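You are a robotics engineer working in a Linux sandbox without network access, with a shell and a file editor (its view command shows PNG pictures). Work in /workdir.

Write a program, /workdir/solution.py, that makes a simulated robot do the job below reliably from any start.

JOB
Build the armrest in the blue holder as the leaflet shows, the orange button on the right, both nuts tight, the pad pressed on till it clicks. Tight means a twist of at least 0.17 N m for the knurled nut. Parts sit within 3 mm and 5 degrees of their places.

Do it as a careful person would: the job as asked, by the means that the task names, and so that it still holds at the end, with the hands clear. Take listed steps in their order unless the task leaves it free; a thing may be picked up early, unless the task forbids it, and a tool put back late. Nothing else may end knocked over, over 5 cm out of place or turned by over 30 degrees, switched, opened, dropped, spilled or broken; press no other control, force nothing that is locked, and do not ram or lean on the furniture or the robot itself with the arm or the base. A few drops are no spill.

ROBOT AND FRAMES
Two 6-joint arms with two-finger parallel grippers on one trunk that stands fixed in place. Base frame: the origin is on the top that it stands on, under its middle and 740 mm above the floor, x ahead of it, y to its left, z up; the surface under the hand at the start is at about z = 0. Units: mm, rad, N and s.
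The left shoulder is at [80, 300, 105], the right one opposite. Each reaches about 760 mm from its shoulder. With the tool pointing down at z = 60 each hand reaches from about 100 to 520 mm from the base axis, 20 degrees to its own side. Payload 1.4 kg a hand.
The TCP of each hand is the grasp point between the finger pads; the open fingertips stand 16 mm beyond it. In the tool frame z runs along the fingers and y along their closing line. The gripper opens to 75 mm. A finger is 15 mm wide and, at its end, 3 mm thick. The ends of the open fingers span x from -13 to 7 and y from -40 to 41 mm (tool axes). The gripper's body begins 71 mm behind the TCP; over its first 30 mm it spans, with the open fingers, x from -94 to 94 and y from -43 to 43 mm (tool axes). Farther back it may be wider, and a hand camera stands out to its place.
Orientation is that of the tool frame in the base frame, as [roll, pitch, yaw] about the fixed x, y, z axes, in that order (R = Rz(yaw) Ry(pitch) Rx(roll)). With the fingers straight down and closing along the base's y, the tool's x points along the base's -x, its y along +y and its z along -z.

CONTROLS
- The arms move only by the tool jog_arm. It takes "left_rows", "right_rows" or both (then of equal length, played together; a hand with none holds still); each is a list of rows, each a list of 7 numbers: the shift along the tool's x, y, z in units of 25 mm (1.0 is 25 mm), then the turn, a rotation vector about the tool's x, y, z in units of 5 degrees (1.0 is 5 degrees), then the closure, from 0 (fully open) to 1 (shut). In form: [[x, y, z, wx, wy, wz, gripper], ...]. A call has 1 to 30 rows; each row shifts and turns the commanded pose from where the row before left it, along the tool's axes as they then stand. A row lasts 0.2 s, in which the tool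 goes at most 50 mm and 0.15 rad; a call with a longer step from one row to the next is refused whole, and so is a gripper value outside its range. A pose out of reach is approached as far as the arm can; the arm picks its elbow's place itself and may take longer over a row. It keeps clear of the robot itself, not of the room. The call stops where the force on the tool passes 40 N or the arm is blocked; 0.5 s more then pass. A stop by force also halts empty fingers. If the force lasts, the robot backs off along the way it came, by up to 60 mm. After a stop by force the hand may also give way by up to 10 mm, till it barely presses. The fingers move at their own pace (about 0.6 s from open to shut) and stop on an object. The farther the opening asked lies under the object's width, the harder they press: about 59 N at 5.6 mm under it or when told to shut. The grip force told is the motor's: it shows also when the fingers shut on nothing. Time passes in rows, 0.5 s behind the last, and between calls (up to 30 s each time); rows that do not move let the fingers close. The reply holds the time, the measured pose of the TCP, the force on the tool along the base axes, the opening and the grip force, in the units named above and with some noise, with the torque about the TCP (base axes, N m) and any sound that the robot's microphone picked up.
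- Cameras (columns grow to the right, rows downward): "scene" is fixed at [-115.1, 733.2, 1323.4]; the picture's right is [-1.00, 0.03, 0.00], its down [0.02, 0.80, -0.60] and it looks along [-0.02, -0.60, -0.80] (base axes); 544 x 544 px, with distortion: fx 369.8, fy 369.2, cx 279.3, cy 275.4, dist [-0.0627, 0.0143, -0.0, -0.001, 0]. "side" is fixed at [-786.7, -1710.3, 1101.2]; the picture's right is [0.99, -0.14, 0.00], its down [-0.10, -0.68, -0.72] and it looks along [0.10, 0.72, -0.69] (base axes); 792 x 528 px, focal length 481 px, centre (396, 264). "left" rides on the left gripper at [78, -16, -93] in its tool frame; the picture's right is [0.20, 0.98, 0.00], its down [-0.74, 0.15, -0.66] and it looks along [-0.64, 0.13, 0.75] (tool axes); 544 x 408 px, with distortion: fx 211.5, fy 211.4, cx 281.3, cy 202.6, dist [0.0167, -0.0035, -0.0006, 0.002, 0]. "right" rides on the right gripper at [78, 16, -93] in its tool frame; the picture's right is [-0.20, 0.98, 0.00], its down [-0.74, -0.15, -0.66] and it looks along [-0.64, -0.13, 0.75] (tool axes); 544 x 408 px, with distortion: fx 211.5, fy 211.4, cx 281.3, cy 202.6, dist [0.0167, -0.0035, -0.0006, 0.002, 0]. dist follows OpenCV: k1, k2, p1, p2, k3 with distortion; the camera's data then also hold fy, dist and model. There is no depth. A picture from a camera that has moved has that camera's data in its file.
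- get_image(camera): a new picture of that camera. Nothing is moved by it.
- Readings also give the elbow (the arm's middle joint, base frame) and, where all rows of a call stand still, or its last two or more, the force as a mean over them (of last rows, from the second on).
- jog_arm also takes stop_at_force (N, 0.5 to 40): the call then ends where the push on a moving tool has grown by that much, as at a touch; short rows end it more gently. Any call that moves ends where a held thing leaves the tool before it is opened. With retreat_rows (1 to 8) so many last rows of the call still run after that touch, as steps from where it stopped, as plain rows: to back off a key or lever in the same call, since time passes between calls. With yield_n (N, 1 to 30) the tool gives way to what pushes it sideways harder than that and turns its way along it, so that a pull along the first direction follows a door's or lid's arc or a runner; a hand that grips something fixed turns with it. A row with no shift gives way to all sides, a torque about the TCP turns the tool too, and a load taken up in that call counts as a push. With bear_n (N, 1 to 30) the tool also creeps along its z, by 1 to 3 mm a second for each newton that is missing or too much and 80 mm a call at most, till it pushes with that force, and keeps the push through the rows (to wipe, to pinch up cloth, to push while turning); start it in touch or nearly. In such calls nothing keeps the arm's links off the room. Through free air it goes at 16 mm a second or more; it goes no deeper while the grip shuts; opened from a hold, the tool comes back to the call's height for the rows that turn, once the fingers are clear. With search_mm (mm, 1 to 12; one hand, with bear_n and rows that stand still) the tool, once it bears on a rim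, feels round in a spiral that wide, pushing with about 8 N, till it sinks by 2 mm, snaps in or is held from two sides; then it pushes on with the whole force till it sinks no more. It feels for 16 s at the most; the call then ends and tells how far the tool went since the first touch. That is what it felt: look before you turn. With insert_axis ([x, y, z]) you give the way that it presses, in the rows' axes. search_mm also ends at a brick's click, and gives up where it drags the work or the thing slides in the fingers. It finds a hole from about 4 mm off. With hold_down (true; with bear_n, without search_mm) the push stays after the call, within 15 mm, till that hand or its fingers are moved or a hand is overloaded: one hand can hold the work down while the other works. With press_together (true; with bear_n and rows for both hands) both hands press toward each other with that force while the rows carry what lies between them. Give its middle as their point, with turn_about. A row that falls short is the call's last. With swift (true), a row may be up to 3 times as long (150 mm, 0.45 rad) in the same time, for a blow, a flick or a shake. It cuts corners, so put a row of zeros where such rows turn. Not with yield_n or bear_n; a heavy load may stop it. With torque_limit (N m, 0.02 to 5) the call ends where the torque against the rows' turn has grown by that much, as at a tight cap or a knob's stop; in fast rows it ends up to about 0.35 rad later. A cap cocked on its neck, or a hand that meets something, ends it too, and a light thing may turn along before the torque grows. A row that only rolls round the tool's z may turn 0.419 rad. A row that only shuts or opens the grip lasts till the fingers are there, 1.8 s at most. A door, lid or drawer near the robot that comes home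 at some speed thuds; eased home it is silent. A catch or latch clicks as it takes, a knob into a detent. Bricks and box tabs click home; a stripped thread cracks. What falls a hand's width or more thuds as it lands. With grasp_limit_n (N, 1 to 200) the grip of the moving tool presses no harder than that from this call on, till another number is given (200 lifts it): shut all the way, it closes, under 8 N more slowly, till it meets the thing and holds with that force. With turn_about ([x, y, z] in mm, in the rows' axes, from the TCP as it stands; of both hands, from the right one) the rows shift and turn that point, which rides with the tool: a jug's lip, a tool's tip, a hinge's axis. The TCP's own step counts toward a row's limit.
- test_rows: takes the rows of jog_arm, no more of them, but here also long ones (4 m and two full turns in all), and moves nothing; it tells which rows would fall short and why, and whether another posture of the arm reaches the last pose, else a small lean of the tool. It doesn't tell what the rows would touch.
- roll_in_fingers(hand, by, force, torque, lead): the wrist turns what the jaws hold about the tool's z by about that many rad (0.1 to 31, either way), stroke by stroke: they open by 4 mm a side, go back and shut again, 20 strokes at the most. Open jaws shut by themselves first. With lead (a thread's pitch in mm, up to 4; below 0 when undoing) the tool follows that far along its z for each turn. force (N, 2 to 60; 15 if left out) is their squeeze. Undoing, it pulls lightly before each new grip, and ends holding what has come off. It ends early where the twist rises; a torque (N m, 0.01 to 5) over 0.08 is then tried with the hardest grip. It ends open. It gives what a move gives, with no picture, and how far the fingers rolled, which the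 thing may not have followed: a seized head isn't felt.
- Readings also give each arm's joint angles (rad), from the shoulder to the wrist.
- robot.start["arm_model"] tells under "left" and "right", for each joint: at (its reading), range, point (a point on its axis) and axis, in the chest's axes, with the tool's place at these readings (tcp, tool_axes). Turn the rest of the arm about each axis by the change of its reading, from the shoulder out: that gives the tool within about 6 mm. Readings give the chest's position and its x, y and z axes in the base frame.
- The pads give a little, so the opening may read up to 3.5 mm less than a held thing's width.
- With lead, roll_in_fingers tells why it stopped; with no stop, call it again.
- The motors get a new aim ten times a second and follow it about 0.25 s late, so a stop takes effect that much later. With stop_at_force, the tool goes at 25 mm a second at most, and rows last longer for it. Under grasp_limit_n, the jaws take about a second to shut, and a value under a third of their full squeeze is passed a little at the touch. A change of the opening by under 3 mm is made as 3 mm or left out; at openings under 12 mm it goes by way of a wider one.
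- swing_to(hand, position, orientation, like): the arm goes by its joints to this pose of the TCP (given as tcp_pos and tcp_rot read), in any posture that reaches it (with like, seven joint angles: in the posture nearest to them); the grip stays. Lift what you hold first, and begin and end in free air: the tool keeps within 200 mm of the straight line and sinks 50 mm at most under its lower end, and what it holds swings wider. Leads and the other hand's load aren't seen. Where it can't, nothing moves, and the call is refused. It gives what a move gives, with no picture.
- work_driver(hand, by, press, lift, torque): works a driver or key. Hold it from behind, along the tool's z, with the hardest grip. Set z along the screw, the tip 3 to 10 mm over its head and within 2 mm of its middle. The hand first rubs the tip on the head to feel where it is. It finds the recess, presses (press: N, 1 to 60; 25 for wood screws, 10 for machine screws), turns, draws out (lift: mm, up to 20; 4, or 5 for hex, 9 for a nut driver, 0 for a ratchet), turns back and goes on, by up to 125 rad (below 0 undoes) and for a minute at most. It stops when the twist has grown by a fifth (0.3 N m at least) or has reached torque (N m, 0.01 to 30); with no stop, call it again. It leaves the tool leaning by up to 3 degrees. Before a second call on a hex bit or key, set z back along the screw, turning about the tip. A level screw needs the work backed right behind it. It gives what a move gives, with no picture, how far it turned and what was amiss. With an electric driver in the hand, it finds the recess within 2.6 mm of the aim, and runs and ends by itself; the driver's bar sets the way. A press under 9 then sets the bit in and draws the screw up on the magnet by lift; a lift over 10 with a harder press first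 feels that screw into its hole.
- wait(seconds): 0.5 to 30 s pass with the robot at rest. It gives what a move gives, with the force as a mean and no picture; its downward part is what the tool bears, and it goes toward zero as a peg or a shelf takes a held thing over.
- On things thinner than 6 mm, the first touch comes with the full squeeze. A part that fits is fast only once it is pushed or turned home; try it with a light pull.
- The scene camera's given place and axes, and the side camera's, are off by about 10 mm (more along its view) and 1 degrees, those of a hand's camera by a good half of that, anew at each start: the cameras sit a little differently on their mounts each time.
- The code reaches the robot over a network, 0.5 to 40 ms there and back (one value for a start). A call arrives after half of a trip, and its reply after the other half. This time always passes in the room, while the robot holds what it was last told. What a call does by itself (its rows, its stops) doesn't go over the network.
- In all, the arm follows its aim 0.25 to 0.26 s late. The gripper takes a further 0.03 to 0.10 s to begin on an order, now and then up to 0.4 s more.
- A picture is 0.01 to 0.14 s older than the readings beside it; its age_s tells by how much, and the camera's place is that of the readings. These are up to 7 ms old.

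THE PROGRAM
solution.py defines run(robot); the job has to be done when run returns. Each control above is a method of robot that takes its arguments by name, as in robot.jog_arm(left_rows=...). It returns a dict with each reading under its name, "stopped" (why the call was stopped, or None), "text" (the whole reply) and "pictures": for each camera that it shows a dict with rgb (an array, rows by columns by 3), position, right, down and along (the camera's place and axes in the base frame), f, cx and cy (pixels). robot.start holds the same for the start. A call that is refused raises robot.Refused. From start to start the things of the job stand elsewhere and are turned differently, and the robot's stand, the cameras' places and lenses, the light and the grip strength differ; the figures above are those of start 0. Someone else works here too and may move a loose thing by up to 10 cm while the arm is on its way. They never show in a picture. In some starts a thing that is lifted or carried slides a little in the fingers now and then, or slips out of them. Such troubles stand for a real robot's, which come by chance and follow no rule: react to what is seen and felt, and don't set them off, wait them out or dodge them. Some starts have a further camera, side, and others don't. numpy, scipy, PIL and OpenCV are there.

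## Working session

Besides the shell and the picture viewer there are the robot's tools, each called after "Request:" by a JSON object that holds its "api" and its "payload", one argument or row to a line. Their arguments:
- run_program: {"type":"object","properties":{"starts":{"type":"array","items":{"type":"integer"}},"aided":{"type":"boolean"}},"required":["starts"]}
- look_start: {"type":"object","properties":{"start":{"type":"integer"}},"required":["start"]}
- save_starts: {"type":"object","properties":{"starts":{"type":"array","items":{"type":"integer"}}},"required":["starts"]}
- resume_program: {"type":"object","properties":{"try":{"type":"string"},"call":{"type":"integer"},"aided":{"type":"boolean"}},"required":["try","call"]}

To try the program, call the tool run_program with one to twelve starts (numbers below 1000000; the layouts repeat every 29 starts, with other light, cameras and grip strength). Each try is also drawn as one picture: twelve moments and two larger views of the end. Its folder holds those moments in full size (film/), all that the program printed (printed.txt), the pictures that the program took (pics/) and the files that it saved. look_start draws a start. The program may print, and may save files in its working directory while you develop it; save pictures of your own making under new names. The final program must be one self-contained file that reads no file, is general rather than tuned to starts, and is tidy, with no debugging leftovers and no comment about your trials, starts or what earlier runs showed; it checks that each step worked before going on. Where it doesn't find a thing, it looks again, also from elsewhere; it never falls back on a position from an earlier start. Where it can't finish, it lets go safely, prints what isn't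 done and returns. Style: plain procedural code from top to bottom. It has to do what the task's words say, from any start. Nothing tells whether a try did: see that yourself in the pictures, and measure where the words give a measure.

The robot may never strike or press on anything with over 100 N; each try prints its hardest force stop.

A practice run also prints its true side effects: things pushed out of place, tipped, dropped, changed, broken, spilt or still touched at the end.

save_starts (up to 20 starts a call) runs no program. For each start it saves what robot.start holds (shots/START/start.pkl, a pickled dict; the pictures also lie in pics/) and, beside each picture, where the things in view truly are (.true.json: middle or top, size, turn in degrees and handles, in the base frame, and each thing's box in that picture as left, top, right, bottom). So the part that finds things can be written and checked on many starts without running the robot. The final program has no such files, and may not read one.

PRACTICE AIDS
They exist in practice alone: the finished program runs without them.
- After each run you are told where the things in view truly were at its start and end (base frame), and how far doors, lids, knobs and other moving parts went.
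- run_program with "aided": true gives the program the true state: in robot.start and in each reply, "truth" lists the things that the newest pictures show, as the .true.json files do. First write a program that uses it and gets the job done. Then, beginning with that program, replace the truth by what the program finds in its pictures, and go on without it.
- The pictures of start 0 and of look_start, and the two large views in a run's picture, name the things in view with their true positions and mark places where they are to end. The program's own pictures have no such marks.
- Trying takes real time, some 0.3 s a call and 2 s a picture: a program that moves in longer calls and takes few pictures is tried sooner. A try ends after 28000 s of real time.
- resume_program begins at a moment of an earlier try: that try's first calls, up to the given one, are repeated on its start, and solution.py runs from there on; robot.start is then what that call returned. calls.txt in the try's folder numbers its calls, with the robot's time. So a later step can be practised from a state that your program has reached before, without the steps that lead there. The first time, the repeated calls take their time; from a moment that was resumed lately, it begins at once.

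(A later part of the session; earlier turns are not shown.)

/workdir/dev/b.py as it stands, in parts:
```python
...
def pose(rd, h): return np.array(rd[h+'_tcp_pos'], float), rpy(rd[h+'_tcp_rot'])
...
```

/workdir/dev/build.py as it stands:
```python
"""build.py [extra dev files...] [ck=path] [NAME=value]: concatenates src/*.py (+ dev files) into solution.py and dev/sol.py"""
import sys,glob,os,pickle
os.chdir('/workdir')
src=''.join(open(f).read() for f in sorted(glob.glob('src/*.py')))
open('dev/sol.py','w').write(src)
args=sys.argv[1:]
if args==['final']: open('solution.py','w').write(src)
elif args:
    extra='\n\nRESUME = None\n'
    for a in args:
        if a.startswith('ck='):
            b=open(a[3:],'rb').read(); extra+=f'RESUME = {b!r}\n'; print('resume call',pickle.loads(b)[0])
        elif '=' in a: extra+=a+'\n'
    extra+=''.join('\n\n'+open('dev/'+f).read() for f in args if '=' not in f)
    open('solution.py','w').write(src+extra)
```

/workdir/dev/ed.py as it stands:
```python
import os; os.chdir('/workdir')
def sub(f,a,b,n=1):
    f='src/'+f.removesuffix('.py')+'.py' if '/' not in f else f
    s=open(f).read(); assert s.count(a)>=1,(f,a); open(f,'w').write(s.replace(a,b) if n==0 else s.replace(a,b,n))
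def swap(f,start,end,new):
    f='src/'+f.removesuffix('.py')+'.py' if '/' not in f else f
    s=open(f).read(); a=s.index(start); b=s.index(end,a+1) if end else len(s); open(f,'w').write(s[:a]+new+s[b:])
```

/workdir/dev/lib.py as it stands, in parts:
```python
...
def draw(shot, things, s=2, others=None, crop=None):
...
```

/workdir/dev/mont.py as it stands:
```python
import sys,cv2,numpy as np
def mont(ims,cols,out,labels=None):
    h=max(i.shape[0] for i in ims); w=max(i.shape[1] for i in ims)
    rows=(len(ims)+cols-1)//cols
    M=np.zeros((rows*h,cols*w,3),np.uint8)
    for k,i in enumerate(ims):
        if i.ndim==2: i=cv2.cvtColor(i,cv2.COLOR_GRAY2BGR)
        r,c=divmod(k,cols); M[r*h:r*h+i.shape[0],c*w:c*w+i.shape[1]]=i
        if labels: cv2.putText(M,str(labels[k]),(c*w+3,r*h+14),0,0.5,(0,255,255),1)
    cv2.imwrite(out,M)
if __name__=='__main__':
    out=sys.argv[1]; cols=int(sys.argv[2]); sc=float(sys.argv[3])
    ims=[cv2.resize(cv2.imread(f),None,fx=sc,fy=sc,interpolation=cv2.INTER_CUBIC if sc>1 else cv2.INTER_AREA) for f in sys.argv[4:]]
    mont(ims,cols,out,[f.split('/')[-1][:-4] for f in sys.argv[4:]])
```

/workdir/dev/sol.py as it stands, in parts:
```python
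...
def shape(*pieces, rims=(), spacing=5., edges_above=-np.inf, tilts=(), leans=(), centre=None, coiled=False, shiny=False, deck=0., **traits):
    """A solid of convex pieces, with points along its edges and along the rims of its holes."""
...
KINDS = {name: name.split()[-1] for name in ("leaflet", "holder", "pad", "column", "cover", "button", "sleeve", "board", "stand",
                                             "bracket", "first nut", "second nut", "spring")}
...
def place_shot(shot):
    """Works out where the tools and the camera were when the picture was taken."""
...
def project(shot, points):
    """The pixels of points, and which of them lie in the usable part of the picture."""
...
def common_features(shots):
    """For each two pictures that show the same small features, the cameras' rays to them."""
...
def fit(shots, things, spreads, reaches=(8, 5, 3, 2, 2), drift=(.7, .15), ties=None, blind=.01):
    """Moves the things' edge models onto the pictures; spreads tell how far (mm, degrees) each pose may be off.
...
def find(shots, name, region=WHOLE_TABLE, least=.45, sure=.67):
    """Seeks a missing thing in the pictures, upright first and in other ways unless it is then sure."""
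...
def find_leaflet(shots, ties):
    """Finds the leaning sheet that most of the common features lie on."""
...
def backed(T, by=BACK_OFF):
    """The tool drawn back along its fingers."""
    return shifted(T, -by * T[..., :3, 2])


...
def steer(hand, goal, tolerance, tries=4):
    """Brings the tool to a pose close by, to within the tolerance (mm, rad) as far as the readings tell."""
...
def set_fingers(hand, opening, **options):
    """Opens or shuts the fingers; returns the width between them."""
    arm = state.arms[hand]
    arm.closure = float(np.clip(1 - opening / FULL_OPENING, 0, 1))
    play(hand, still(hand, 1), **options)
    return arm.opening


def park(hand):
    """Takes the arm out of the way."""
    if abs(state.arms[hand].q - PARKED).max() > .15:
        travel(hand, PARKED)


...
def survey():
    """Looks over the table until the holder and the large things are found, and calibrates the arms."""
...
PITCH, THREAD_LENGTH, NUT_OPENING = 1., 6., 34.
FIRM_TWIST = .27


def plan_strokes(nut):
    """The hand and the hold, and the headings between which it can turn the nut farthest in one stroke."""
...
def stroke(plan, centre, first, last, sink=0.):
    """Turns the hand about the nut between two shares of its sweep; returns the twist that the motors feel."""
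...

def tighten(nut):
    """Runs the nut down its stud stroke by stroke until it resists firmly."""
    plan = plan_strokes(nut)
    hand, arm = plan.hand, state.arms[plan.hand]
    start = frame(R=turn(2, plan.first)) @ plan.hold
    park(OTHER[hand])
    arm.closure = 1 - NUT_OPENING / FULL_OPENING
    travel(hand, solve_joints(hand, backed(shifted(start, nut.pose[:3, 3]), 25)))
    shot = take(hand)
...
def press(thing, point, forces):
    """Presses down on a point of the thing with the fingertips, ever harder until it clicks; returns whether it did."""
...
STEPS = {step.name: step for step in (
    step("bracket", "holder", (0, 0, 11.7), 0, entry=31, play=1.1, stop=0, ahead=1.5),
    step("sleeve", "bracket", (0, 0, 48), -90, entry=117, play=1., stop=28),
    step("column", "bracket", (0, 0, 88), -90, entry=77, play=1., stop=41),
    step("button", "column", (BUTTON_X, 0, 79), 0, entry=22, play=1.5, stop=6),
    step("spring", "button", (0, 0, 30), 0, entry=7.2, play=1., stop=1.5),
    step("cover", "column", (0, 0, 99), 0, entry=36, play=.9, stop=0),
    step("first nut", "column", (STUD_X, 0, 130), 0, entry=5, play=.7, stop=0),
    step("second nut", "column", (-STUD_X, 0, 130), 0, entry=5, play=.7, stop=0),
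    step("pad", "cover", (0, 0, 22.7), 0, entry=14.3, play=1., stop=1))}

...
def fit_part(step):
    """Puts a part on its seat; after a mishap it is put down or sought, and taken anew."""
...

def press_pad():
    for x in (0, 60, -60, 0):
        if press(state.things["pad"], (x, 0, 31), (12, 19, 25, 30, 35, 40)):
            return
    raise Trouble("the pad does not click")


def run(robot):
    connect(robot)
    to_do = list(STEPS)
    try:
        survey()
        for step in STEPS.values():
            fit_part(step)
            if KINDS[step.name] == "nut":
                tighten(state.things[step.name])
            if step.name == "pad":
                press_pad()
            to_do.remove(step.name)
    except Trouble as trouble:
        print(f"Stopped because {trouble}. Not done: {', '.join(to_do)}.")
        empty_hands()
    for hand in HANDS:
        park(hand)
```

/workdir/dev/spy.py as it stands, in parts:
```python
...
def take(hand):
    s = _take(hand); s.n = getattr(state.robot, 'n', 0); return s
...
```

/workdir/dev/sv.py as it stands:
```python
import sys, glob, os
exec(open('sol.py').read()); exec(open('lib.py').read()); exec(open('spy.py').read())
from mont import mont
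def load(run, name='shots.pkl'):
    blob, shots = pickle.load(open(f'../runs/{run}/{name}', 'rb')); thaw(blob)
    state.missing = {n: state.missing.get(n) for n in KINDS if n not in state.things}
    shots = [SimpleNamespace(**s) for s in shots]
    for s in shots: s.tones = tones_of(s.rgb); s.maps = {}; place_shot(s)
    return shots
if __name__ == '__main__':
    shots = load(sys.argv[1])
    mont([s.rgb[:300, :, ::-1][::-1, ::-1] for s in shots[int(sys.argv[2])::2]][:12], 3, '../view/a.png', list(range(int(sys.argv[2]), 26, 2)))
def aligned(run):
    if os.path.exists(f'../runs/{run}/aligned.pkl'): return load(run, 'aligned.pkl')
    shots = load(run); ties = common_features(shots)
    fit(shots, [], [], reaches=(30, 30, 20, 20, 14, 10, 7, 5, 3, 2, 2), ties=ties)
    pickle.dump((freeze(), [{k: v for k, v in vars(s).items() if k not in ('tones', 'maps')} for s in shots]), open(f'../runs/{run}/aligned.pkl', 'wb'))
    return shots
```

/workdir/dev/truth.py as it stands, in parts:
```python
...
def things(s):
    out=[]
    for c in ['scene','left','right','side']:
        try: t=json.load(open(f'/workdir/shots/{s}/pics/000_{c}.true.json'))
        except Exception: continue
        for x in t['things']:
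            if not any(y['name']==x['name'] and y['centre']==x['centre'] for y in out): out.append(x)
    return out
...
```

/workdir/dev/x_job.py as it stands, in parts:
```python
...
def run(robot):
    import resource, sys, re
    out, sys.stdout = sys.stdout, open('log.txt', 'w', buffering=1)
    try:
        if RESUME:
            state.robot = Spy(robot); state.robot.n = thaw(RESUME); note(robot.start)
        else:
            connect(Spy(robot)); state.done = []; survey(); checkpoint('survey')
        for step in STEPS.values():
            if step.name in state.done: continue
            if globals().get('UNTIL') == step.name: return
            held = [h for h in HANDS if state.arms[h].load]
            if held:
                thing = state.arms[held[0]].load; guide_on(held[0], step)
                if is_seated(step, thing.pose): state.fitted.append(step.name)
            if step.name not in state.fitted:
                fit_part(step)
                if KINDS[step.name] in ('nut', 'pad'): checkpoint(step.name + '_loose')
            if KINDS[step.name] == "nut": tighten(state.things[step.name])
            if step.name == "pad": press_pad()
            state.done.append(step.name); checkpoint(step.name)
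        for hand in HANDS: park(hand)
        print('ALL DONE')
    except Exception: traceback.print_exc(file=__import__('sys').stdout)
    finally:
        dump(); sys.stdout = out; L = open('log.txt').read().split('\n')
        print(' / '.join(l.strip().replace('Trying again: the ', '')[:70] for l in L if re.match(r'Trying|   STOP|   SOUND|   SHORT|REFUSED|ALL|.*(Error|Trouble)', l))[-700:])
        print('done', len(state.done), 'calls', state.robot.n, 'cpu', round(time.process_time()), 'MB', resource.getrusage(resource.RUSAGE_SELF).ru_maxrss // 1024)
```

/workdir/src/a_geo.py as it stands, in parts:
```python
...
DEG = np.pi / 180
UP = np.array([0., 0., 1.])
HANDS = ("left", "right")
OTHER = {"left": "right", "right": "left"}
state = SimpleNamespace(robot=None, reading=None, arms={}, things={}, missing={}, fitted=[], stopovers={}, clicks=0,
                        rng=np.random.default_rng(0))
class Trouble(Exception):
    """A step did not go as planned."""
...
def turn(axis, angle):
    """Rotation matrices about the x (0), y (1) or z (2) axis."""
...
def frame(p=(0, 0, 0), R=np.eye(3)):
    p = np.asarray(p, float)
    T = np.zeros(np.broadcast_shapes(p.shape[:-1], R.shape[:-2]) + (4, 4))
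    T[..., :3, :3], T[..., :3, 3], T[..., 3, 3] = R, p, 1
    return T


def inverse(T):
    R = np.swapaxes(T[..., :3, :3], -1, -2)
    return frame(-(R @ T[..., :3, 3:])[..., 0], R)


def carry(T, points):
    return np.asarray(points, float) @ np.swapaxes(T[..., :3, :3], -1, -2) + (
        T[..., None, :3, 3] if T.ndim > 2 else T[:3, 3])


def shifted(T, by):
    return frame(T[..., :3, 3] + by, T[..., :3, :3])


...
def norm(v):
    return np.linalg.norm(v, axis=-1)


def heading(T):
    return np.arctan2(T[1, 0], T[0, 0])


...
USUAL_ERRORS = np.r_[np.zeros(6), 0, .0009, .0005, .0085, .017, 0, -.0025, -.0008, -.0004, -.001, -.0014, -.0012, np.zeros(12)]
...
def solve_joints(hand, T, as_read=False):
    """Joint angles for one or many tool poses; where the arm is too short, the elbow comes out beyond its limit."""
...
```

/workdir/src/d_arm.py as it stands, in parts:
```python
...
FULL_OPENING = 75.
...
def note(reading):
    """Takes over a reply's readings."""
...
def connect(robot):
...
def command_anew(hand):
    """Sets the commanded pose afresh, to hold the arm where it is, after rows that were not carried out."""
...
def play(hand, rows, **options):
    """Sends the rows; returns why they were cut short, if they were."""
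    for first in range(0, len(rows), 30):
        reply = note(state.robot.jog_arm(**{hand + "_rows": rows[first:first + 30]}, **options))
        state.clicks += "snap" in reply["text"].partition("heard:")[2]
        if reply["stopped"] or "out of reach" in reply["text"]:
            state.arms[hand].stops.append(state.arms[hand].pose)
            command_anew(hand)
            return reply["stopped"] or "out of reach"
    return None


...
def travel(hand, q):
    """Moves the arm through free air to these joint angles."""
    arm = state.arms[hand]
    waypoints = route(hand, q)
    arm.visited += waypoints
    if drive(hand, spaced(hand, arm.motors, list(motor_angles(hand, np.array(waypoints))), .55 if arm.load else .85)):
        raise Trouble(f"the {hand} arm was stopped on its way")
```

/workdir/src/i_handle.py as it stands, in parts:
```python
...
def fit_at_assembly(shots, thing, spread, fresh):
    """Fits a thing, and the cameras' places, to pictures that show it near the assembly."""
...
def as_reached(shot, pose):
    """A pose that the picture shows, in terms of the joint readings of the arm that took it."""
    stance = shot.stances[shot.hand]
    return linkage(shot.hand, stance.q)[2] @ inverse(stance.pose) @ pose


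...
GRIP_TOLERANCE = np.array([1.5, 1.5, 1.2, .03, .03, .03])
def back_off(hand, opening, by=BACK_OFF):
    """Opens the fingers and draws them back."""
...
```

```bash
cd /workdir && export OPENBLAS_NUM_THREADS=1 && cat > dev/e.py <<'E'
from ed import *
sub('k_job','''step("cover", "column", (0, 0, 99), 0, entry=36, play=.9, stop=0)''','''step("cover", "column", (0, 0, 97.7), 0, entry=37.3, play=.9, stop=1)''')
sub('k_job','''step("pad", "cover", (0, 0, 22.7), 0, entry=14.3, play=1., stop=1))}''','''step("pad", "cover", (0, 0, 21.6), 0, entry=16.7, play=1., stop=-.5))}''')
sub('j_nuts','''FIRM_TWIST = .27
''','''FIRM_TWIST = .33  # N m beyond what the nut takes while it runs free
''')
swap('j_nuts','''def tighten(nut):''',None,'''def run_down(nut):
    """Runs the nut down its stud stroke by stroke; returns whether it has come to resist firmly."""
    plan = plan_strokes(nut)
    hand, arm = plan.hand, state.arms[plan.hand]
    start, twists = frame(R=turn(2, plan.first)) @ plan.hold, nut.twists[hand]
    park(OTHER[hand])
    arm.closure = 1 - NUT_OPENING / FULL_OPENING
    travel(hand, solve_joints(hand, backed(shifted(start, nut.pose[:3, 3]), 25)))
    shot = take(hand)
    fit_at_assembly([shot], nut, (.7, .7, .5, .5, .5, .1), fresh=True)
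    centre, near_end, firm = as_reached(shot, nut.pose)[:3, 3], nut.turns > 1, False
    for _ in range(int(9 * 2 * np.pi / plan.sweep)):
        steer(hand, shifted(start, centre), GRIP_TOLERANCE * 1.2)
        if not 18.5 < set_fingers(hand, 0) < 24:
            break
        sink = PITCH * plan.sweep / (2 * np.pi) * (nut.turns < THREAD_LENGTH / PITCH)
        shares = np.linspace(0, 1, 8 if near_end else 2)
        for first, last in zip(shares, shares[1:]):
            twists.append(stroke(plan, centre, first, last, sink + (nut.turns < .7)))
            extra = np.array(twists[-3:]) - np.median(twists[:8] if len(twists) > 4 else FREE_TWIST)
            firm = near_end and (extra[-1] > FIRM_TWIST or extra.min() > .75 * FIRM_TWIST)
            if firm:
                break
        across = arm.pose[:3, 1] * (1, 1, 0)
        centre = centre - sink * UP + .5 * across * ((carry(arm.pose @ inverse(plan.hold), np.zeros(3)) - centre) @ across)
        nut.pose, nut.turns = shifted(nut.pose, -sink * last * UP), nut.turns + last * plan.sweep / (2 * np.pi)
        near_end = extra[-1] > .09 or nut.turns > THREAD_LENGTH / PITCH + .3
        print("  stroke", round(nut.turns, 2), twists[-1], arm.opening, centre, state.robot.n)
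        if firm:
            break
        set_fingers(hand, NUT_OPENING)
        stroke(plan, centre, 1, 0)
    back_off(hand, NUT_OPENING, 25)
    return firm


def tighten(nut):
    """Turns the nut until it is tight."""
    nut.turns, nut.twists = 0., {hand: [] for hand in HANDS}
    for _ in range(4):
        try:
            if run_down(nut):
                return
        except Trouble as trouble:
            print(f"Trying again: {trouble}.")
            for hand in HANDS:
                if norm((state.arms[hand].pose - nut.pose)[:3, 3]) < 45:
                    back_off(hand, NUT_OPENING, 25)
    raise Trouble(f"the {nut.name} does not get tight")
''')
sub('j_nuts','''FIRM_TWIST = .33  # N m beyond what the nut takes while it runs free''','''FREE_TWIST, FIRM_TWIST = .14, .33  # N m: what the motors feel while the nut runs free, and how much more once it is tight''')
swap('k_job','''def press_pad():''',None,'''def press_pad():
    """Presses the pad, in the middle and at its ends, until it clicks; if it does not, it is put on anew."""
    for tries_left in (2, 1, 0):
        for x in (0, 60, -60, 0):
            try:
                if press(state.things["pad"], (x, 0, 31), (12, 19, 25, 30, 35, 40)):
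                    return
            except Trouble as trouble:
                print(f"Trying again: {trouble}.")
        if tries_left:
            state.fitted.remove("pad")
            fit_part(STEPS["pad"])
    raise Trouble("the pad does not click")


def withdraw():
    """Puts down whatever is still held and takes both arms out of the way."""
    for action, *arguments in [(empty_hands,)] + [(park, hand) for hand in HANDS * 2]:
        try:
            action(*arguments)
        except Trouble as trouble:
            print(f"While withdrawing: {trouble}.")


def run(robot):
    connect(robot)
    to_do = list(STEPS)
    try:
        survey()
        for step in STEPS.values():
            fit_part(step)
            if KINDS[step.name] == "nut":
                tighten(state.things[step.name])
            if step.name == "pad":
                press_pad()
            to_do.remove(step.name)
    except Trouble as trouble:
        print(f"Stopped because {trouble}. Not done: {', '.join(to_do)}.")
    withdraw()
''')
sub('d_arm','''        reply = note(state.robot.jog_arm(**{hand + "_rows": rows[first:first + 30]}, **options))
''','''        try:
            reply = note(state.robot.jog_arm(**{hand + "_rows": rows[first:first + 30]}, **options))
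        except state.robot.Refused:
            command_anew(hand)
            return "refused"
''')
sub('dev/x_job.py','''        for hand in HANDS: park(hand)''','''        withdraw()''')
E
cd dev && python e.py && cd .. && python dev/build.py && cd dev && python feas.py 043_start148 043_start151 043_start154; cd ..; python dev/build.py lib.py spy.py x_job.py
```

```text
3 [263. 198.] bra:l22>l6w6x-0l35 sle:l6w54x-0l35 col:l18>r13w40x53l55 but:r3w28x-4l40 spr:l3w11x-5l35 cov:r8w47x61l45 fir:l5w22x-0l35/r100 sec:l5w22x-0l40/l55 pad:r11w58x-71l45 59s 218
6 [278. 201.] bra:l5w6x-0l50 sle:l5w54x-0l40 col:l17>r13w40x53l50 but:r3w28x1l45 spr:l3w11x-2l40 cov:r8w47x-61l45 fir:l5w22x-3l35/r110 sec:l4w22x1l45/l65 pad:r11w58x71l45 39s 218
9 [274.  94.] bra:l20>l4w6x0l55 sle:l7w24x-9l30 col:l9>r5w40x-2l50 but:l7>l3w28x-4l40 spr:l3w11x2l40 cov:r4w47x1l40 fir:r5w22x-4l35/r110 sec:l6w22x-3l35/l80 pad:r4w58x-1l40 55s 218
```

Request:
{"api": "run_program", "payload": {
  "starts": [157,158,159,160,161,162]
}}

```text
start 157: the program ran to its end; ended at 1461 s after 769 calls; force stops 0; side effects: none; picture: runs/044_start157/film.png
truly, at the start (base frame, mm): arm bracket middle [511.0, -4.0, 83.0], turned 123.0 degrees; guide sleeve middle [209.0, 59.0, 20.0], turned 72.0 degrees; arm column middle [294.0, 125.0, 18.0], turned 116.0 degrees; height button middle [361.0, -196.0, 19.0], turned -9.0 degrees; head cover middle [343.0, -348.0, 13.0], turned -84.0 degrees; knurled nut middle [166.0, -181.0, 6.0], turned -99.0 degrees; knurled nut middle [145.0, -315.0, 6.0], turned 173.0 degrees; arm pad middle [447.0, -247.0, 16.0], turned 96.0 degrees; fittings board middle [256.0, -280.0, 6.0], turned -90.0 degrees; column stand middle [425.0, 134.0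, 16.0], turned -70.0 degrees; leaflet middle [616.0, -311.0, 133.0], turned -93.0 degrees
truly, at the end (base frame, mm): arm bracket middle [335.0, -50.0, 95.0], turned -91.0 degrees; guide sleeve middle [276.0, -50.0, 80.0], turned 90.0 degrees; arm column middle [276.0, -50.0, 168.0], turned -91.0 degrees; height button middle [276.0, -97.0, 198.0], turned 7.0 degrees; head cover middle [276.0, -50.0, 211.0], turned 89.0 degrees; knurled nut middle [275.0, -125.0, 229.0], turned -98.0 degrees; arm pad middle [276.0, -50.0, 233.0], turned 89.0 degrees; fittings board middle [256.0, -280.0, 6.0], turned -90.0 degrees
second nut does not go onto the column. / SOUND 766 heard: snap / ALL DONE
done 9 calls 769 cpu 237 MB 569

start 158: the program ran to its end; ended at 2102 s after 1169 calls; force stops 0; side effects: none; picture: runs/044_start158/film.png
truly, at the start (base frame, mm): arm bracket middle [467.0, 136.0, 83.0], turned 167.0 degrees; guide sleeve middle [202.0, 196.0, 20.0], turned -27.0 degrees; arm column middle [564.0, 459.0, 18.0], turned -41.0 degrees; height button middle [395.0, 41.0, 19.0], turned 173.0 degrees; head cover middle [288.0, -124.0, 13.0], turned -99.0 degrees; knurled nut middle [104.0, -115.0, 11.0], turned -166.0 degrees; arm pad middle [423.0, -124.0, 16.0], turned 88.0 degrees; column stand middle [443.0, 355.0, 16.0], turned -63.0 degrees; leaflet middle [591.0, -157.0, 133.0], turned -91.0 degrees; fittings board middle [166.0, -45.0, 6.0], turned -112.0 degrees
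truly, at the end (base frame, mm): arm bracket middle [335.0, 100.0, 95.0], turned -91.0 degrees; guide sleeve middle [276.0, 100.0, 80.0], turned 90.0 degrees; arm column middle [277.0, 100.0, 168.0], turned -91.0 degrees; height button middle [276.0, 53.0, 198.0], turned 169.0 degrees; head cover middle [276.0, 101.0, 211.0], turned -91.0 degrees; knurled nut middle [276.0, 25.0, 229.0], turned -148.0 degrees; arm pad middle [276.0, 101.0, 233.0], turned 89.0 degrees; column stand middle [443.0, 355.0, 16.0], turned -63.0 degrees
sleeve is not where it was. / sleeve is not where it was. / column is held in a way that does not suit its place. / STOP 315 stopped in row 1 (left hand): the held thing left the tool; t / column has slipped out of the fingers. / STOP 632 stopped in row 7 (right hand): the held thing left the tool;  / first nut has slipped out of the fingers. / STOP 1058 stopped in row 1 (right hand): the held thing left the tool; / right arm was stopped on its way. / pad has slipped out of the fingers. / SOUND 1166 heard: snap / ALL DONE
done 9 calls 1169 cpu 346 MB 471

start 159: the program ran to its end; ended at 1502 s after 807 calls; force stops 0; side effects: none; picture: runs/044_start159/film.png
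truly, at the start (base frame, mm): arm bracket middle [151.0, 97.0, 83.0], turned -145.0 degrees; guide sleeve middle [215.0, 334.0, 20.0], turned 159.0 degrees; arm column middle [432.0, 365.0, 68.0], turned -169.0 degrees; height button middle [249.0, -86.0, 27.0], turned 7.0 degrees; button spring middle [459.0, 114.0, 6.0], turned 86.0 degrees; head cover middle [328.0, -193.0, 13.0], turned -92.0 degrees; arm pad middle [439.0, -130.0, 16.0], turned -81.0 degrees; column stand middle [347.0, 424.0, 16.0], turned -98.0 degrees; fittings board middle [241.0, -144.0, 6.0], turned -93.0 degrees; leaflet middle [624.0, -151.0, 133.0], turned -91.0 degrees
truly, at the end (base frame, mm): arm bracket middle [335.0, 100.0, 95.0], turned -91.0 degrees; guide sleeve middle [276.0, 100.0, 80.0], turned -91.0 degrees; arm column middle [276.0, 101.0, 168.0], turned -91.0 degrees; height button middle [275.0, 54.0, 198.0], turned -45.0 degrees; head cover middle [276.0, 100.0, 211.0], turned -91.0 degrees; arm pad middle [276.0, 100.0, 233.0], turned -91.0 degrees; column stand middle [347.0, 424.0, 16.0], turned -98.0 degrees; fittings board middle [240.0, -144.0, 6.0], turned -93.0 degrees
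sleeve is not where it was. / first nut is not where it was. / STOP 568 stopped in row 19 (right hand): the held thing left the tool; / hand was stopped while turning the nut. / SOUND 804 heard: snap / ALL DONE
done 9 calls 807 cpu 243 MB 555

start 160: the program ran to its end; ended at 510 s after 226 calls; force stops 0; side effects: none; picture: runs/044_start160/film.png
truly, at the start (base frame, mm): arm bracket middle [134.0, 65.0, 83.0], turned -44.0 degrees; guide sleeve middle [324.0, 217.0, 20.0], turned 139.0 degrees; arm column middle [468.0, 210.0, 68.0], turned -44.0 degrees; height button middle [234.0, -52.0, 27.0], turned 59.0 degrees; head cover middle [334.0, -147.0, 13.0], turned 81.0 degrees; knurled nut middle [175.0, -359.0, 6.0], turned -105.0 degrees; arm pad middle [439.0, -181.0, 16.0], turned -100.0 degrees; column stand middle [366.0, 350.0, 16.0], turned -90.0 degrees; leaflet middle [616.0, -248.0, 133.0], turned -94.0 degrees; fittings board middle [240.0, -152.0, 6.0], turned -96.0 degrees
truly, at the end (base frame, mm): arm bracket middle [134.0, 65.0, 83.0], turned -44.0 degrees; guide sleeve middle [324.0, 217.0, 20.0], turned 139.0 degrees; arm column middle [468.0, 210.0, 68.0], turned -44.0 degrees; head cover middle [334.0, -147.0, 13.0], turned 81.0 degrees; knurled nut middle [175.0, -359.0, 6.0], turned -105.0 degrees; arm pad middle [439.0, -181.0, 16.0], turned -100.0 degrees; column stand middle [366.0, 350.0, 16.0], turned -90.0 degrees; fittings board middle [240.0, -152.0, 6.0], turned -96.0 degrees
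raise Trouble(f"the {name} is nowhere to be seen") / <run_path>.Trouble: the column is nowhere to be seen
done 0 calls 226 cpu 229 MB 659

start 161: the program ran to its end; ended at 1263 s after 650 calls; force stops 0; side effects: none; picture: runs/044_start161/film.png
truly, at the start (base frame, mm): arm bracket middle [474.0, 86.0, 83.0], turned -97.0 degrees; guide sleeve middle [287.0, 319.0, 20.0], turned -150.0 degrees; arm column middle [351.0, 180.0, 68.0], turned 7.0 degrees; height button middle [156.0, -129.0, 19.0], turned -145.0 degrees; head cover middle [345.0, -301.0, 13.0], turned -94.0 degrees; knurled nut middle [274.0, -314.0, 11.0], turned 89.0 degrees; knurled nut middle [325.0, -461.0, 6.0], turned -112.0 degrees; arm pad middle [446.0, -268.0, 16.0], turned -79.0 degrees; fittings board middle [252.0, -274.0, 6.0], turned -102.0 degrees; column stand middle [261.0, 157.0, 16.0], turned -86.0 degrees; leaflet middle [615.0, -397.0, 133.0], turned -89.0 degrees
truly, at the end (base frame, mm): arm bracket middle [335.0, -50.0, 95.0], turned -91.0 degrees; guide sleeve middle [276.0, -50.0, 80.0], turned -91.0 degrees; arm column middle [276.0, -49.0, 168.0], turned -91.0 degrees; height button middle [276.0, -96.0, 198.0], turned -136.0 degrees; head cover middle [276.0, -50.0, 211.0], turned -91.0 degrees; knurled nut middle [277.0, 26.0, 229.0], turned 135.0 degrees; arm pad middle [276.0, -50.0, 233.0], turned 89.0 degrees; fittings board middle [252.0, -274.0, 6.0], turned -102.0 degrees; column stand middle [261.0, 157.0, 16.0], turned -86.0 degrees
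Trying again: no free way for the right arm. / Trying again: no free way for the right arm. / Trying again: no free way for the right arm. / Trying again: no free way for the right arm. / SOUND 647 heard: snap / ALL DONE
done 9 calls 650 cpu 256 MB 494

start 162: the program ran to its end; ended at 1366 s after 731 calls; force stops 0; side effects: none; picture: runs/044_start162/film.png
truly, at the start (base frame, mm): arm bracket middle [45.0, 114.0, 83.0], turned 173.0 degrees; guide sleeve middle [288.0, 195.0, 20.0], turned -147.0 degrees; arm column middle [388.0, 146.0, 68.0], turned -67.0 degrees; height button middle [232.0, -83.0, 19.0], turned -32.0 degrees; head cover middle [183.0, -292.0, 13.0], turned -95.0 degrees; knurled nut middle [337.0, -226.0, 6.0], turned -26.0 degrees; knurled nut middle [330.0, -278.0, 6.0], turned 141.0 degrees; arm pad middle [404.0, -173.0, 16.0], turned -91.0 degrees; column stand middle [366.0, 300.0, 16.0], turned -90.0 degrees; fittings board middle [256.0, -230.0, 6.0], turned -90.0 degrees; leaflet middle [603.0, -351.0, 133.0], turned -95.0 degrees
truly, at the end (base frame, mm): arm bracket middle [335.0, 0.0, 95.0], turned -90.0 degrees; guide sleeve middle [276.0, 0.0, 80.0], turned 90.0 degrees; arm column middle [277.0, 0.0, 168.0], turned -91.0 degrees; height button middle [276.0, -46.0, 198.0], turned 63.0 degrees; head cover middle [277.0, 0.0, 211.0], turned 88.0 degrees; knurled nut middle [278.0, 75.0, 229.0], turned -33.0 degrees; knurled nut middle [275.0, -75.0, 229.0], turned 100.0 degrees; arm pad middle [277.0, 0.0, 233.0], turned -91.0 degrees; fittings board middle [256.0, -230.0, 6.0], turned -90.0 degrees; column stand middle [366.0, 300.0, 16.0], turned -90.0 degrees
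SOUND 728 heard: snap / ALL DONE
done 9 calls 731 cpu 224 MB 494
```

```bash
cd /workdir; cut -c1-260 runs/044_start160/log.txt | grep -v "^    \|File"; ls runs/044_start160
```

```text
lea 0.00; hol 0.43; pad 0.98; cov 0.88; boa 0.76; sta 0.77; bra 0.89; but 0.80; sle 0.86; fir 0.89; sec 0.84; spr 0.72; MISSING ['column']
  column     101 
  column     117 
lea 0.00; hol 0.42; pad 0.97; cov 0.88; boa 0.78; sta 0.77; bra 0.86; but 0.78; sle 0.87; fir 0.87; sec 0.85; spr 0.72; MISSING ['column']
  column     151 
  column     170 
lea 0.00; hol 0.43; pad 0.98; cov 0.88; boa 0.78; sta 0.76; bra 0.87; but 0.79; sle 0.86; fir 0.86; sec 0.83; spr 0.73; MISSING ['column']
  column     203 
== checkpoint survey call 128 t 322.4 cpu 203
  column     217  | [ 158 -566   67] y-1 t0 c0.26 s0.21 m0.06 | [ 138 -566   67] y179 t0 c0.26 s0.17 m0.04
  column     229 
Traceback (most recent call last):
<run_path>.Trouble: the column is nowhere to be seen
calls.txt
ck_survey.pkl
film
film.png
find_118_col.pkl
find_128_col.pkl
find_172_col.pkl
find_226_col.pkl
find_91_col.pkl
lags.pkl
log.pkl
log.txt
pics
printed.txt
shots.pkl
solution.py
```

```bash
cd /workdir && for s in 158 159 161; do echo "=== $s"; grep -n -B4 -A3 -E "Trying|SHORT|STOP" runs/044_start$s/log.txt | cut -c1-170 | grep -v "^--"; done | head -190
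```

```text
=== 158
44-  inspect sleeve left 3 [200.35 197.4   20.25] 0 False 0.85
45-move sleeve left 7.6 54.0 [358.12 252.76   0.  ] [-0.  0. -1.]
46-  pick sleeve [  0.91 391.36] [ 0.31  1.35  0.07 -0.06  0.02  0.18] 203
47-  pick sleeve [  0.12 426.72] [ 1.01  1.45 -0.02 -0.06  0.02  0.51] 205
48:Trying again: the sleeve is not where it was.
49-  sleeve     138 
50:Trying again: the sleeve is not where it was.
51-  sleeve     144  | [167 104  20] y151 t0 c0.47 s0.87 m0.41
52-  inspect sleeve left 3 [166.47 103.96  20.25] 0 False 0.92
53-move sleeve left 7.3 24.0 [310.29 269.26   0.  ] [-0.17  0.   -0.98]
80-  pick column [  0.89 744.27] [-0.57  2.17  0.15 -0.19  0.28  0.26] 307
81-  pick column [  0.87 682.92] [-0.55  1.14  0.66 -0.24  0.36  0.  ] 309
82-  width 55.9 [-0.24  0.56 -0.84  0.    0.    0.  ]
83-  in hand 0.33 [ -2.59   1.24 -13.64  -0.37  29.42   0.57] 313
84:Trying again: the column is held in a way that does not suit its place.
85-  in hand 0.62 [ 15.62   0.61  48.06   0.54 -26.19   0.02] 314
86:   STOP 315 stopped in row 1 (left hand): the held thing left the tool; the commanded pose is now the measured one
87:Trying again: the column has slipped out of the fingers.
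88-  column     180  | [563 463  19] y-40 t86 c0.50 s0.90 m0.38 | [563 463  19] y140 t86 c0.50 s0.85 m0.36 | [535 425  67] y127 t0 c0.30 s0.24 m0.07
89-  inspect column left 3 [562.55 463.27  18.11] 86 False 0.82
90-  holes [0.73 0.15]
201-move first nut right 4.1 21.8 None [-0.64  0.   -0.77]
202-  pick first nut [  0.62 103.42] [-0.74 -0.71  0.7   2.27  3.72 -0.02] 624
203-  pick first nut [  0.7  118.35] [-0.08  0.28  1.05  2.5   1.13  0.82] 626
204-  width 20.7 [-4.55 -4.22 -3.93  0.    0.01 -0.01]
205:   STOP 632 stopped in row 7 (right hand): the held thing left the tool; the commanded pose is now the measured one
206:Trying again: the first nut has slipped out of the fingers.
207-  first nut  292  | [ 119 -110   13] y-50 t0 c0.50 s0.88 m0.44 | [187 -56  14] y-91 t0 c0.30 s0.52 m0.05
208-  first nut  294  | [ 120 -109   13] y-139 t0 c0.59 s0.87 m0.51 | [ 120 -110   19] y22 t90 c0.51 s0.48 m0.21 | [ 122 -112   13] y-129 t34L c0.57 s0.52 m0.08
209-  inspect first nut right 3 [ 119.97 -109.29   12.87] 0 False 0.87
309-  pick pad [  0.92 257.52] [ 0.04  0.08 -0.76  0.05  0.03 -0.19] 1053
310-  width 57.7 [ 1.12  0.49  1.47  0.   -0.    0.01]
311-  in hand 0.38 [-0.4  -0.07 -4.39 -1.07 30.49 -0.42] 1057
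312-== checkpoint pad_held call 1057 t 1906.7 cpu 322
313:   STOP 1058 stopped in row 1 (right hand): the held thing left the tool; the commanded pose is now the measured one
314:Trying again: the right arm was stopped on its way.
315:Trying again: the pad has slipped out of the fingers.
316-  pad        328  | [ 428 -119   16] y85 t0 c0.65 s0.94 m0.61
317-  inspect pad right 3 [ 427.82 -120.     15.84] 0 False 0.94
318-move pad right 9.1 58.0 [ 297.86 -251.72    0.  ] [ 0.34  0.   -0.94]
=== 159
18-  guide bracket [-0.4  0.8 -0.3  0.4  0.  -0. ] [[0.9, 0.86], [0.81, 0.77]] 148
19-  seated bracket [ 0.47 -0.84  0.09] [  0.86 899.92]
20-== checkpoint bracket call 153 t 304.5 cpu 131
21-  sleeve     134  | [163 315  20] y-112 t0 c0.40 s0.25 m0.10 | [156 318  12] y-112 t90 c0.33 s0.30 m0.09 | [162 323  27] y72 t90 c0.38 s0.25 m0.08
22:Trying again: the sleeve is not where it was.
23-  sleeve     137  | [155 335  20] y-22 t0 c0.48 s0.81 m0.39
24-  inspect sleeve left 3 [154.62 334.77  20.64] 0 False 0.89
25-move sleeve left 7.1 24.0 None [ 0.64  0.   -0.77]
121-  inspect first nut right 3 [ 202.32 -157.37   16.86] 34 True 0.55
122-move first nut left 3.3 21.8 None [-0.64  0.   -0.77]
123-  pick first nut [  0.48 115.04] [-0.91  1.01 -0.64 -0.68  1.78 -0.88] 433
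124-  pick first nut [  0.37 126.43] [-0.78  0.86 -0.41 -0.   -0.65 -0.01] 435
125:Trying again: the first nut is not where it was.
126-  first nut  216  | [ 202 -159   13] y162 t0 c0.58 s0.84 m0.49 | [ 201 -158   17] y-154 t38L c0.53 s0.52 m0.24 | [ 203 -159   19] y-108 t90 c0.45 s0.45 m0.17
127-  inspect first nut right 3 [ 202.01 -158.6    12.92] 0 False 0.84
128-move first nut left 7.5 21.8 None [-0.64  0.   -0.77]
156-  stroke 4.79 0.07 21.6 [262.78  19.74 227.05] 551
157-  stroke 5.11 0.13 21.3 [262.78  19.42 226.73] 555
158-  stroke 5.43 0.14 21.3 [262.78  19.98 226.41] 560
159-  stroke 5.75 0.11 21.3 [262.78  19.87 226.1 ] 564
160:   STOP 568 stopped in row 19 (right hand): the held thing left the tool; the commanded pose is now the measured one
161:Trying again: the hand was stopped while turning the nut.
162-  stroke 5.8 0.56 21.3 [266.64  16.91 226.08] 576
163-== checkpoint first nut call 578 t 1080.3 cpu 225
164-  second nut 228  | [ 189 -253    9] y-89 t36L c0.58 s0.84 m0.41 | [ 188 -253    6] y-49 t0 c0.60 s0.56 m0.34 | [ 188 -251   12] y-11 t90 c0.51 s0.51 m0.22
=== 161
68-  guide button [  0.    0.2 -14.   -0.4  -0.8  -0.6] [[0.88, 0.64], [0.82, 0.83]] 246
69-  guide button [-0.6  0.2 -4.2  0.1  0.  -0. ] [[0.9, 0.87], [0.8, 0.81]] 249
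70-  seated button [ 0.46 -0.02 -0.26] [  0.9  229.39]
71-== checkpoint button call 254 t 465.4 cpu 160
72:Trying again: no free way for the right arm.
73:Trying again: no free way for the right arm.
74:Trying again: no free way for the right arm.
75:Trying again: no free way for the right arm.
76-  spring     216  | [165  29   6] y27 t0 c0.65 s0.82 m0.53 | [165  29   5] y-47 t90 c0.63 s0.61 m0.33
77-  inspect spring left 3 [165.29  29.41   5.63] 0 False 0.82
78-move spring left 3.4 10.8 None [-0.64  0.   -0.77]
```

```bash
cd /workdir/dev && export OPENBLAS_NUM_THREADS=1 && cat lib.py | head -60; cat > t.py <<'E'
from sv import *
np.set_printoptions(precision=1,suppress=True,linewidth=200)
shots=load('044_start160','find_128_col.pkl')
for n,t in state.things.items(): print(n,carry(t.pose,t.shape.middle),round(heading(t.pose)/DEG), round(getattr(t,'support',0),2), round(t.merit,2))
P=np.array([[400.,100,30]])
ss=[s for s in shots if project(s,P)[1][0]]; ss=sorted(ss,key=lambda s:abs(norm(s.pose[:3,3]-P[0])-300))[:6]
mont([draw(s,[t for t in state.things.values() if t.name not in('wall',)],s=1)[:290] for s in ss],3,'../view/a.png',list(range(6)))
E
python t.py
```

```text
import pickle, time
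LOG = []
ERR0 = {'left': np.r_[np.array([1.67, .39, -.05, -2.55, .54, -.88]) * DEG, USUAL_ERRORS[6:18], -4.37, -.46, -6.56, np.array([.07, -.15, .22]) * DEG, -3.42, -.78, 2.03, -.06 * DEG, -.78 * DEG, 0],
        'right': np.r_[np.array([-2.04, .04, .25, 2.27, -2.17, -.28]) * DEG, USUAL_ERRORS[6:18], -3.95, -2.48, 2.3, np.array([-.2, -.41, -.03]) * DEG, 1.92, -1.98, -2.8, -.12 * DEG, -.59 * DEG, 0]}
TRUE0 = inverse(frame((.3, -1.63, 0), turn(2, 1.406 * DEG)))
NAMES = {'arm bracket': 'bracket', 'guide sleeve': 'sleeve', 'arm column': 'column', 'height button': 'button', 'button spring': 'spring', 'head cover': 'cover',
         'knurled nut': 'nut', 'arm pad': 'pad', 'column stand': 'stand', 'fittings board': 'board', 'leaflet': 'leaflet'}
np.set_printoptions(precision=2, suppress=True, linewidth=170)
def truth_things(truth):
    out = {}
    if isinstance(truth, dict): truth = truth['things']
    for t in truth:
        k = NAMES[t['name']]; sh = SHAPES[k]
        R = turn(2, (t['yaw'] + (90 if k == 'bracket' else 0)) * DEG)
        name = k if k != 'nut' or 'nut' not in out else 'nut2'
        out[name] = SimpleNamespace(name=name, shape=sh, pose=frame(np.array(t['centre']) - R @ sh.middle, R), hand=None)
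    return out
def dump(): pickle.dump(LOG, open('log.pkl', 'wb'))
def load_shots(L):
    """shots from a log of pictures with readings"""
    out = []; rb = state.robot
    for x in L:
        if x['kind'] != 'pic': continue
        note(x['rd'])
        for h in HANDS: state.arms[h].way = x['way'][h]
        state.robot = SimpleNamespace(get_image=lambda camera: {'pictures': {camera: x['pic']}})
        out.append(take(x['c'])); out[-1].what = x.get('what')
    state.robot = rb
    return out
def draw(shot, things, s=2, others=None, crop=None):
    im = cv2.resize((255 * (shot.rgb[:FREE_ROWS + 10, :, ::-1] / 255.) ** .8).astype(np.uint8), None, fx=s, fy=s, interpolation=cv2.INTER_CUBIC)
    for t in things:
        idx, o = visible_edges(shot, t)
        if not len(idx): continue
        m = match_edges(shot, t, idx, 2)
        for p, off, bel in zip(m.pixels, m.offset, m.belief):
            col = (0, 255, 0) if abs(off) < .7 and bel > .4 else (255, 120, 0) if bel <= .4 else (0, 0, 255)
            cv2.circle(im, tuple(((p + .5) * s * 16 - 8).round().astype(int)), 14, col, -1, cv2.LINE_AA, 4)
    if crop is not None:
        c = (project(shot, crop[0][None])[0][0] + .5) * s
        im = cv2.getRectSubPix(im, (int(crop[1] * s), int(crop[2] * s)), tuple(c.round()))
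    return im[::-1, ::-1].copy()

def report(name, found):
    txt = ''
    for x in found[:3]:
        txt += f" | {carry(x.pose, x.shape.middle).round().astype(int)} y{heading(x.pose)/DEG:.0f} t{np.arccos(min(x.pose[2,2],1))/DEG:.0f}{'L' * (x.spread is LOOSE)} c{x.colour:.2f} s{x.support:.2f} m{x.merit:.2f}"
    print(f'  {name:10s} {time.process_time():.0f}', txt)
leaflet [ 602.4 -256.7  129. ] -5 0.0 0.0
holder [322.   44.7  20.9] 179 0.41 0.2
pad [ 428.9 -188.3   15.4] 79 0.95 0.63
wall [ 467.4 -254.5  450. ] 179 0 0.0
cover [ 323.7 -151.9   12.9] 81 0.87 0.57
board [ 229.4 -155.6    3.8] -97 0.75 0.47
stand [363.6 344.3  15.2] 89 0.74 0.37
bracket [127.4  62.5  82.5] 45 0.89 0.52
button [225.6 -55.4  26.6] 118 0.78 0.34
sleeve [319.5 212.   20.1] 138 0.89 0.36
first nut [ 161.8 -362.5    5.3] 155 0.89 0.52
second nut [ 204.8 -185.8   13.7] 84 0.85 0.36
spring [ 144.5 -116.2    6. ] 85 0.73 0.51
```

View /workdir/view/a.png

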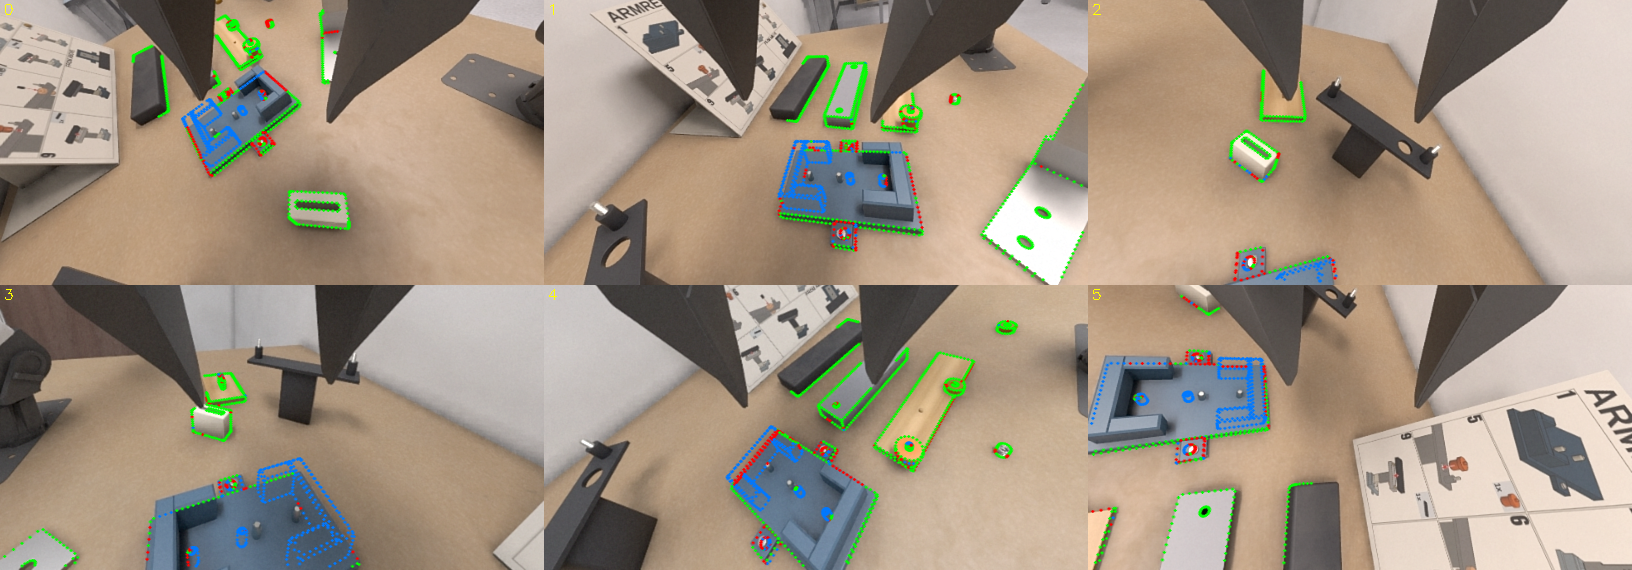

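```bash
cd /workdir/dev && export OPENBLAS_NUM_THREADS=1 && cat > t.py <<'E'
from sv import *
np.set_printoptions(precision=1,suppress=True,linewidth=200)
shots=load('044_start160','find_128_col.pkl')[:26]
state.things={}; state.missing=dict.fromkeys(KINDS)
for a in state.arms.values(): a.errors=USUAL_ERRORS.copy()
for s in shots:
    for st in s.stances.values(): st.drift=np.zeros(6)
    place_shot(s)
ties=common_features(shots); fit(shots, [], [], (30, 30, 20, 20, 14, 10, 7, 5, 3, 2, 2), ties=ties); find_leaflet(shots,ties)
for k in range(5):
    find(shots,'holder',least=.3,sure=.55); state.things.pop('holder',None)
E
python t.py
```

```text
  holder     10  | [303  12  19] y-90 t1 c0.47 s0.21 m0.10 | [353   9  19] y93 t1 c0.47 s0.21 m0.10
  holder     15  | [320  44  16] y-1 t1 c0.45 s0.79 m0.36 | [321  44  17] y179 t0 c0.45 s0.41 m0.19 | [336  43  17] y-1 t0 c0.39 s0.35 m0.14
  holder     18  | [320  44  16] y-1 t1 c0.51 s0.79 m0.41 | [321  44  17] y179 t0 c0.51 s0.41 m0.21
  holder     23  | [336  44  18] y-0 t0 c0.46 s0.32 m0.15 | [339  44  18] y179 t0 c0.46 s0.28 m0.13 | [353  43  18] y-1 t0 c0.46 s0.28 m0.13
  holder     30  | [320  44  16] y-1 t1 c0.45 s0.79 m0.35 | [320  44  16] y-1 t1 c0.43 s0.79 m0.34 | [321  44  17] y179 t0 c0.45 s0.42 m0.19
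```

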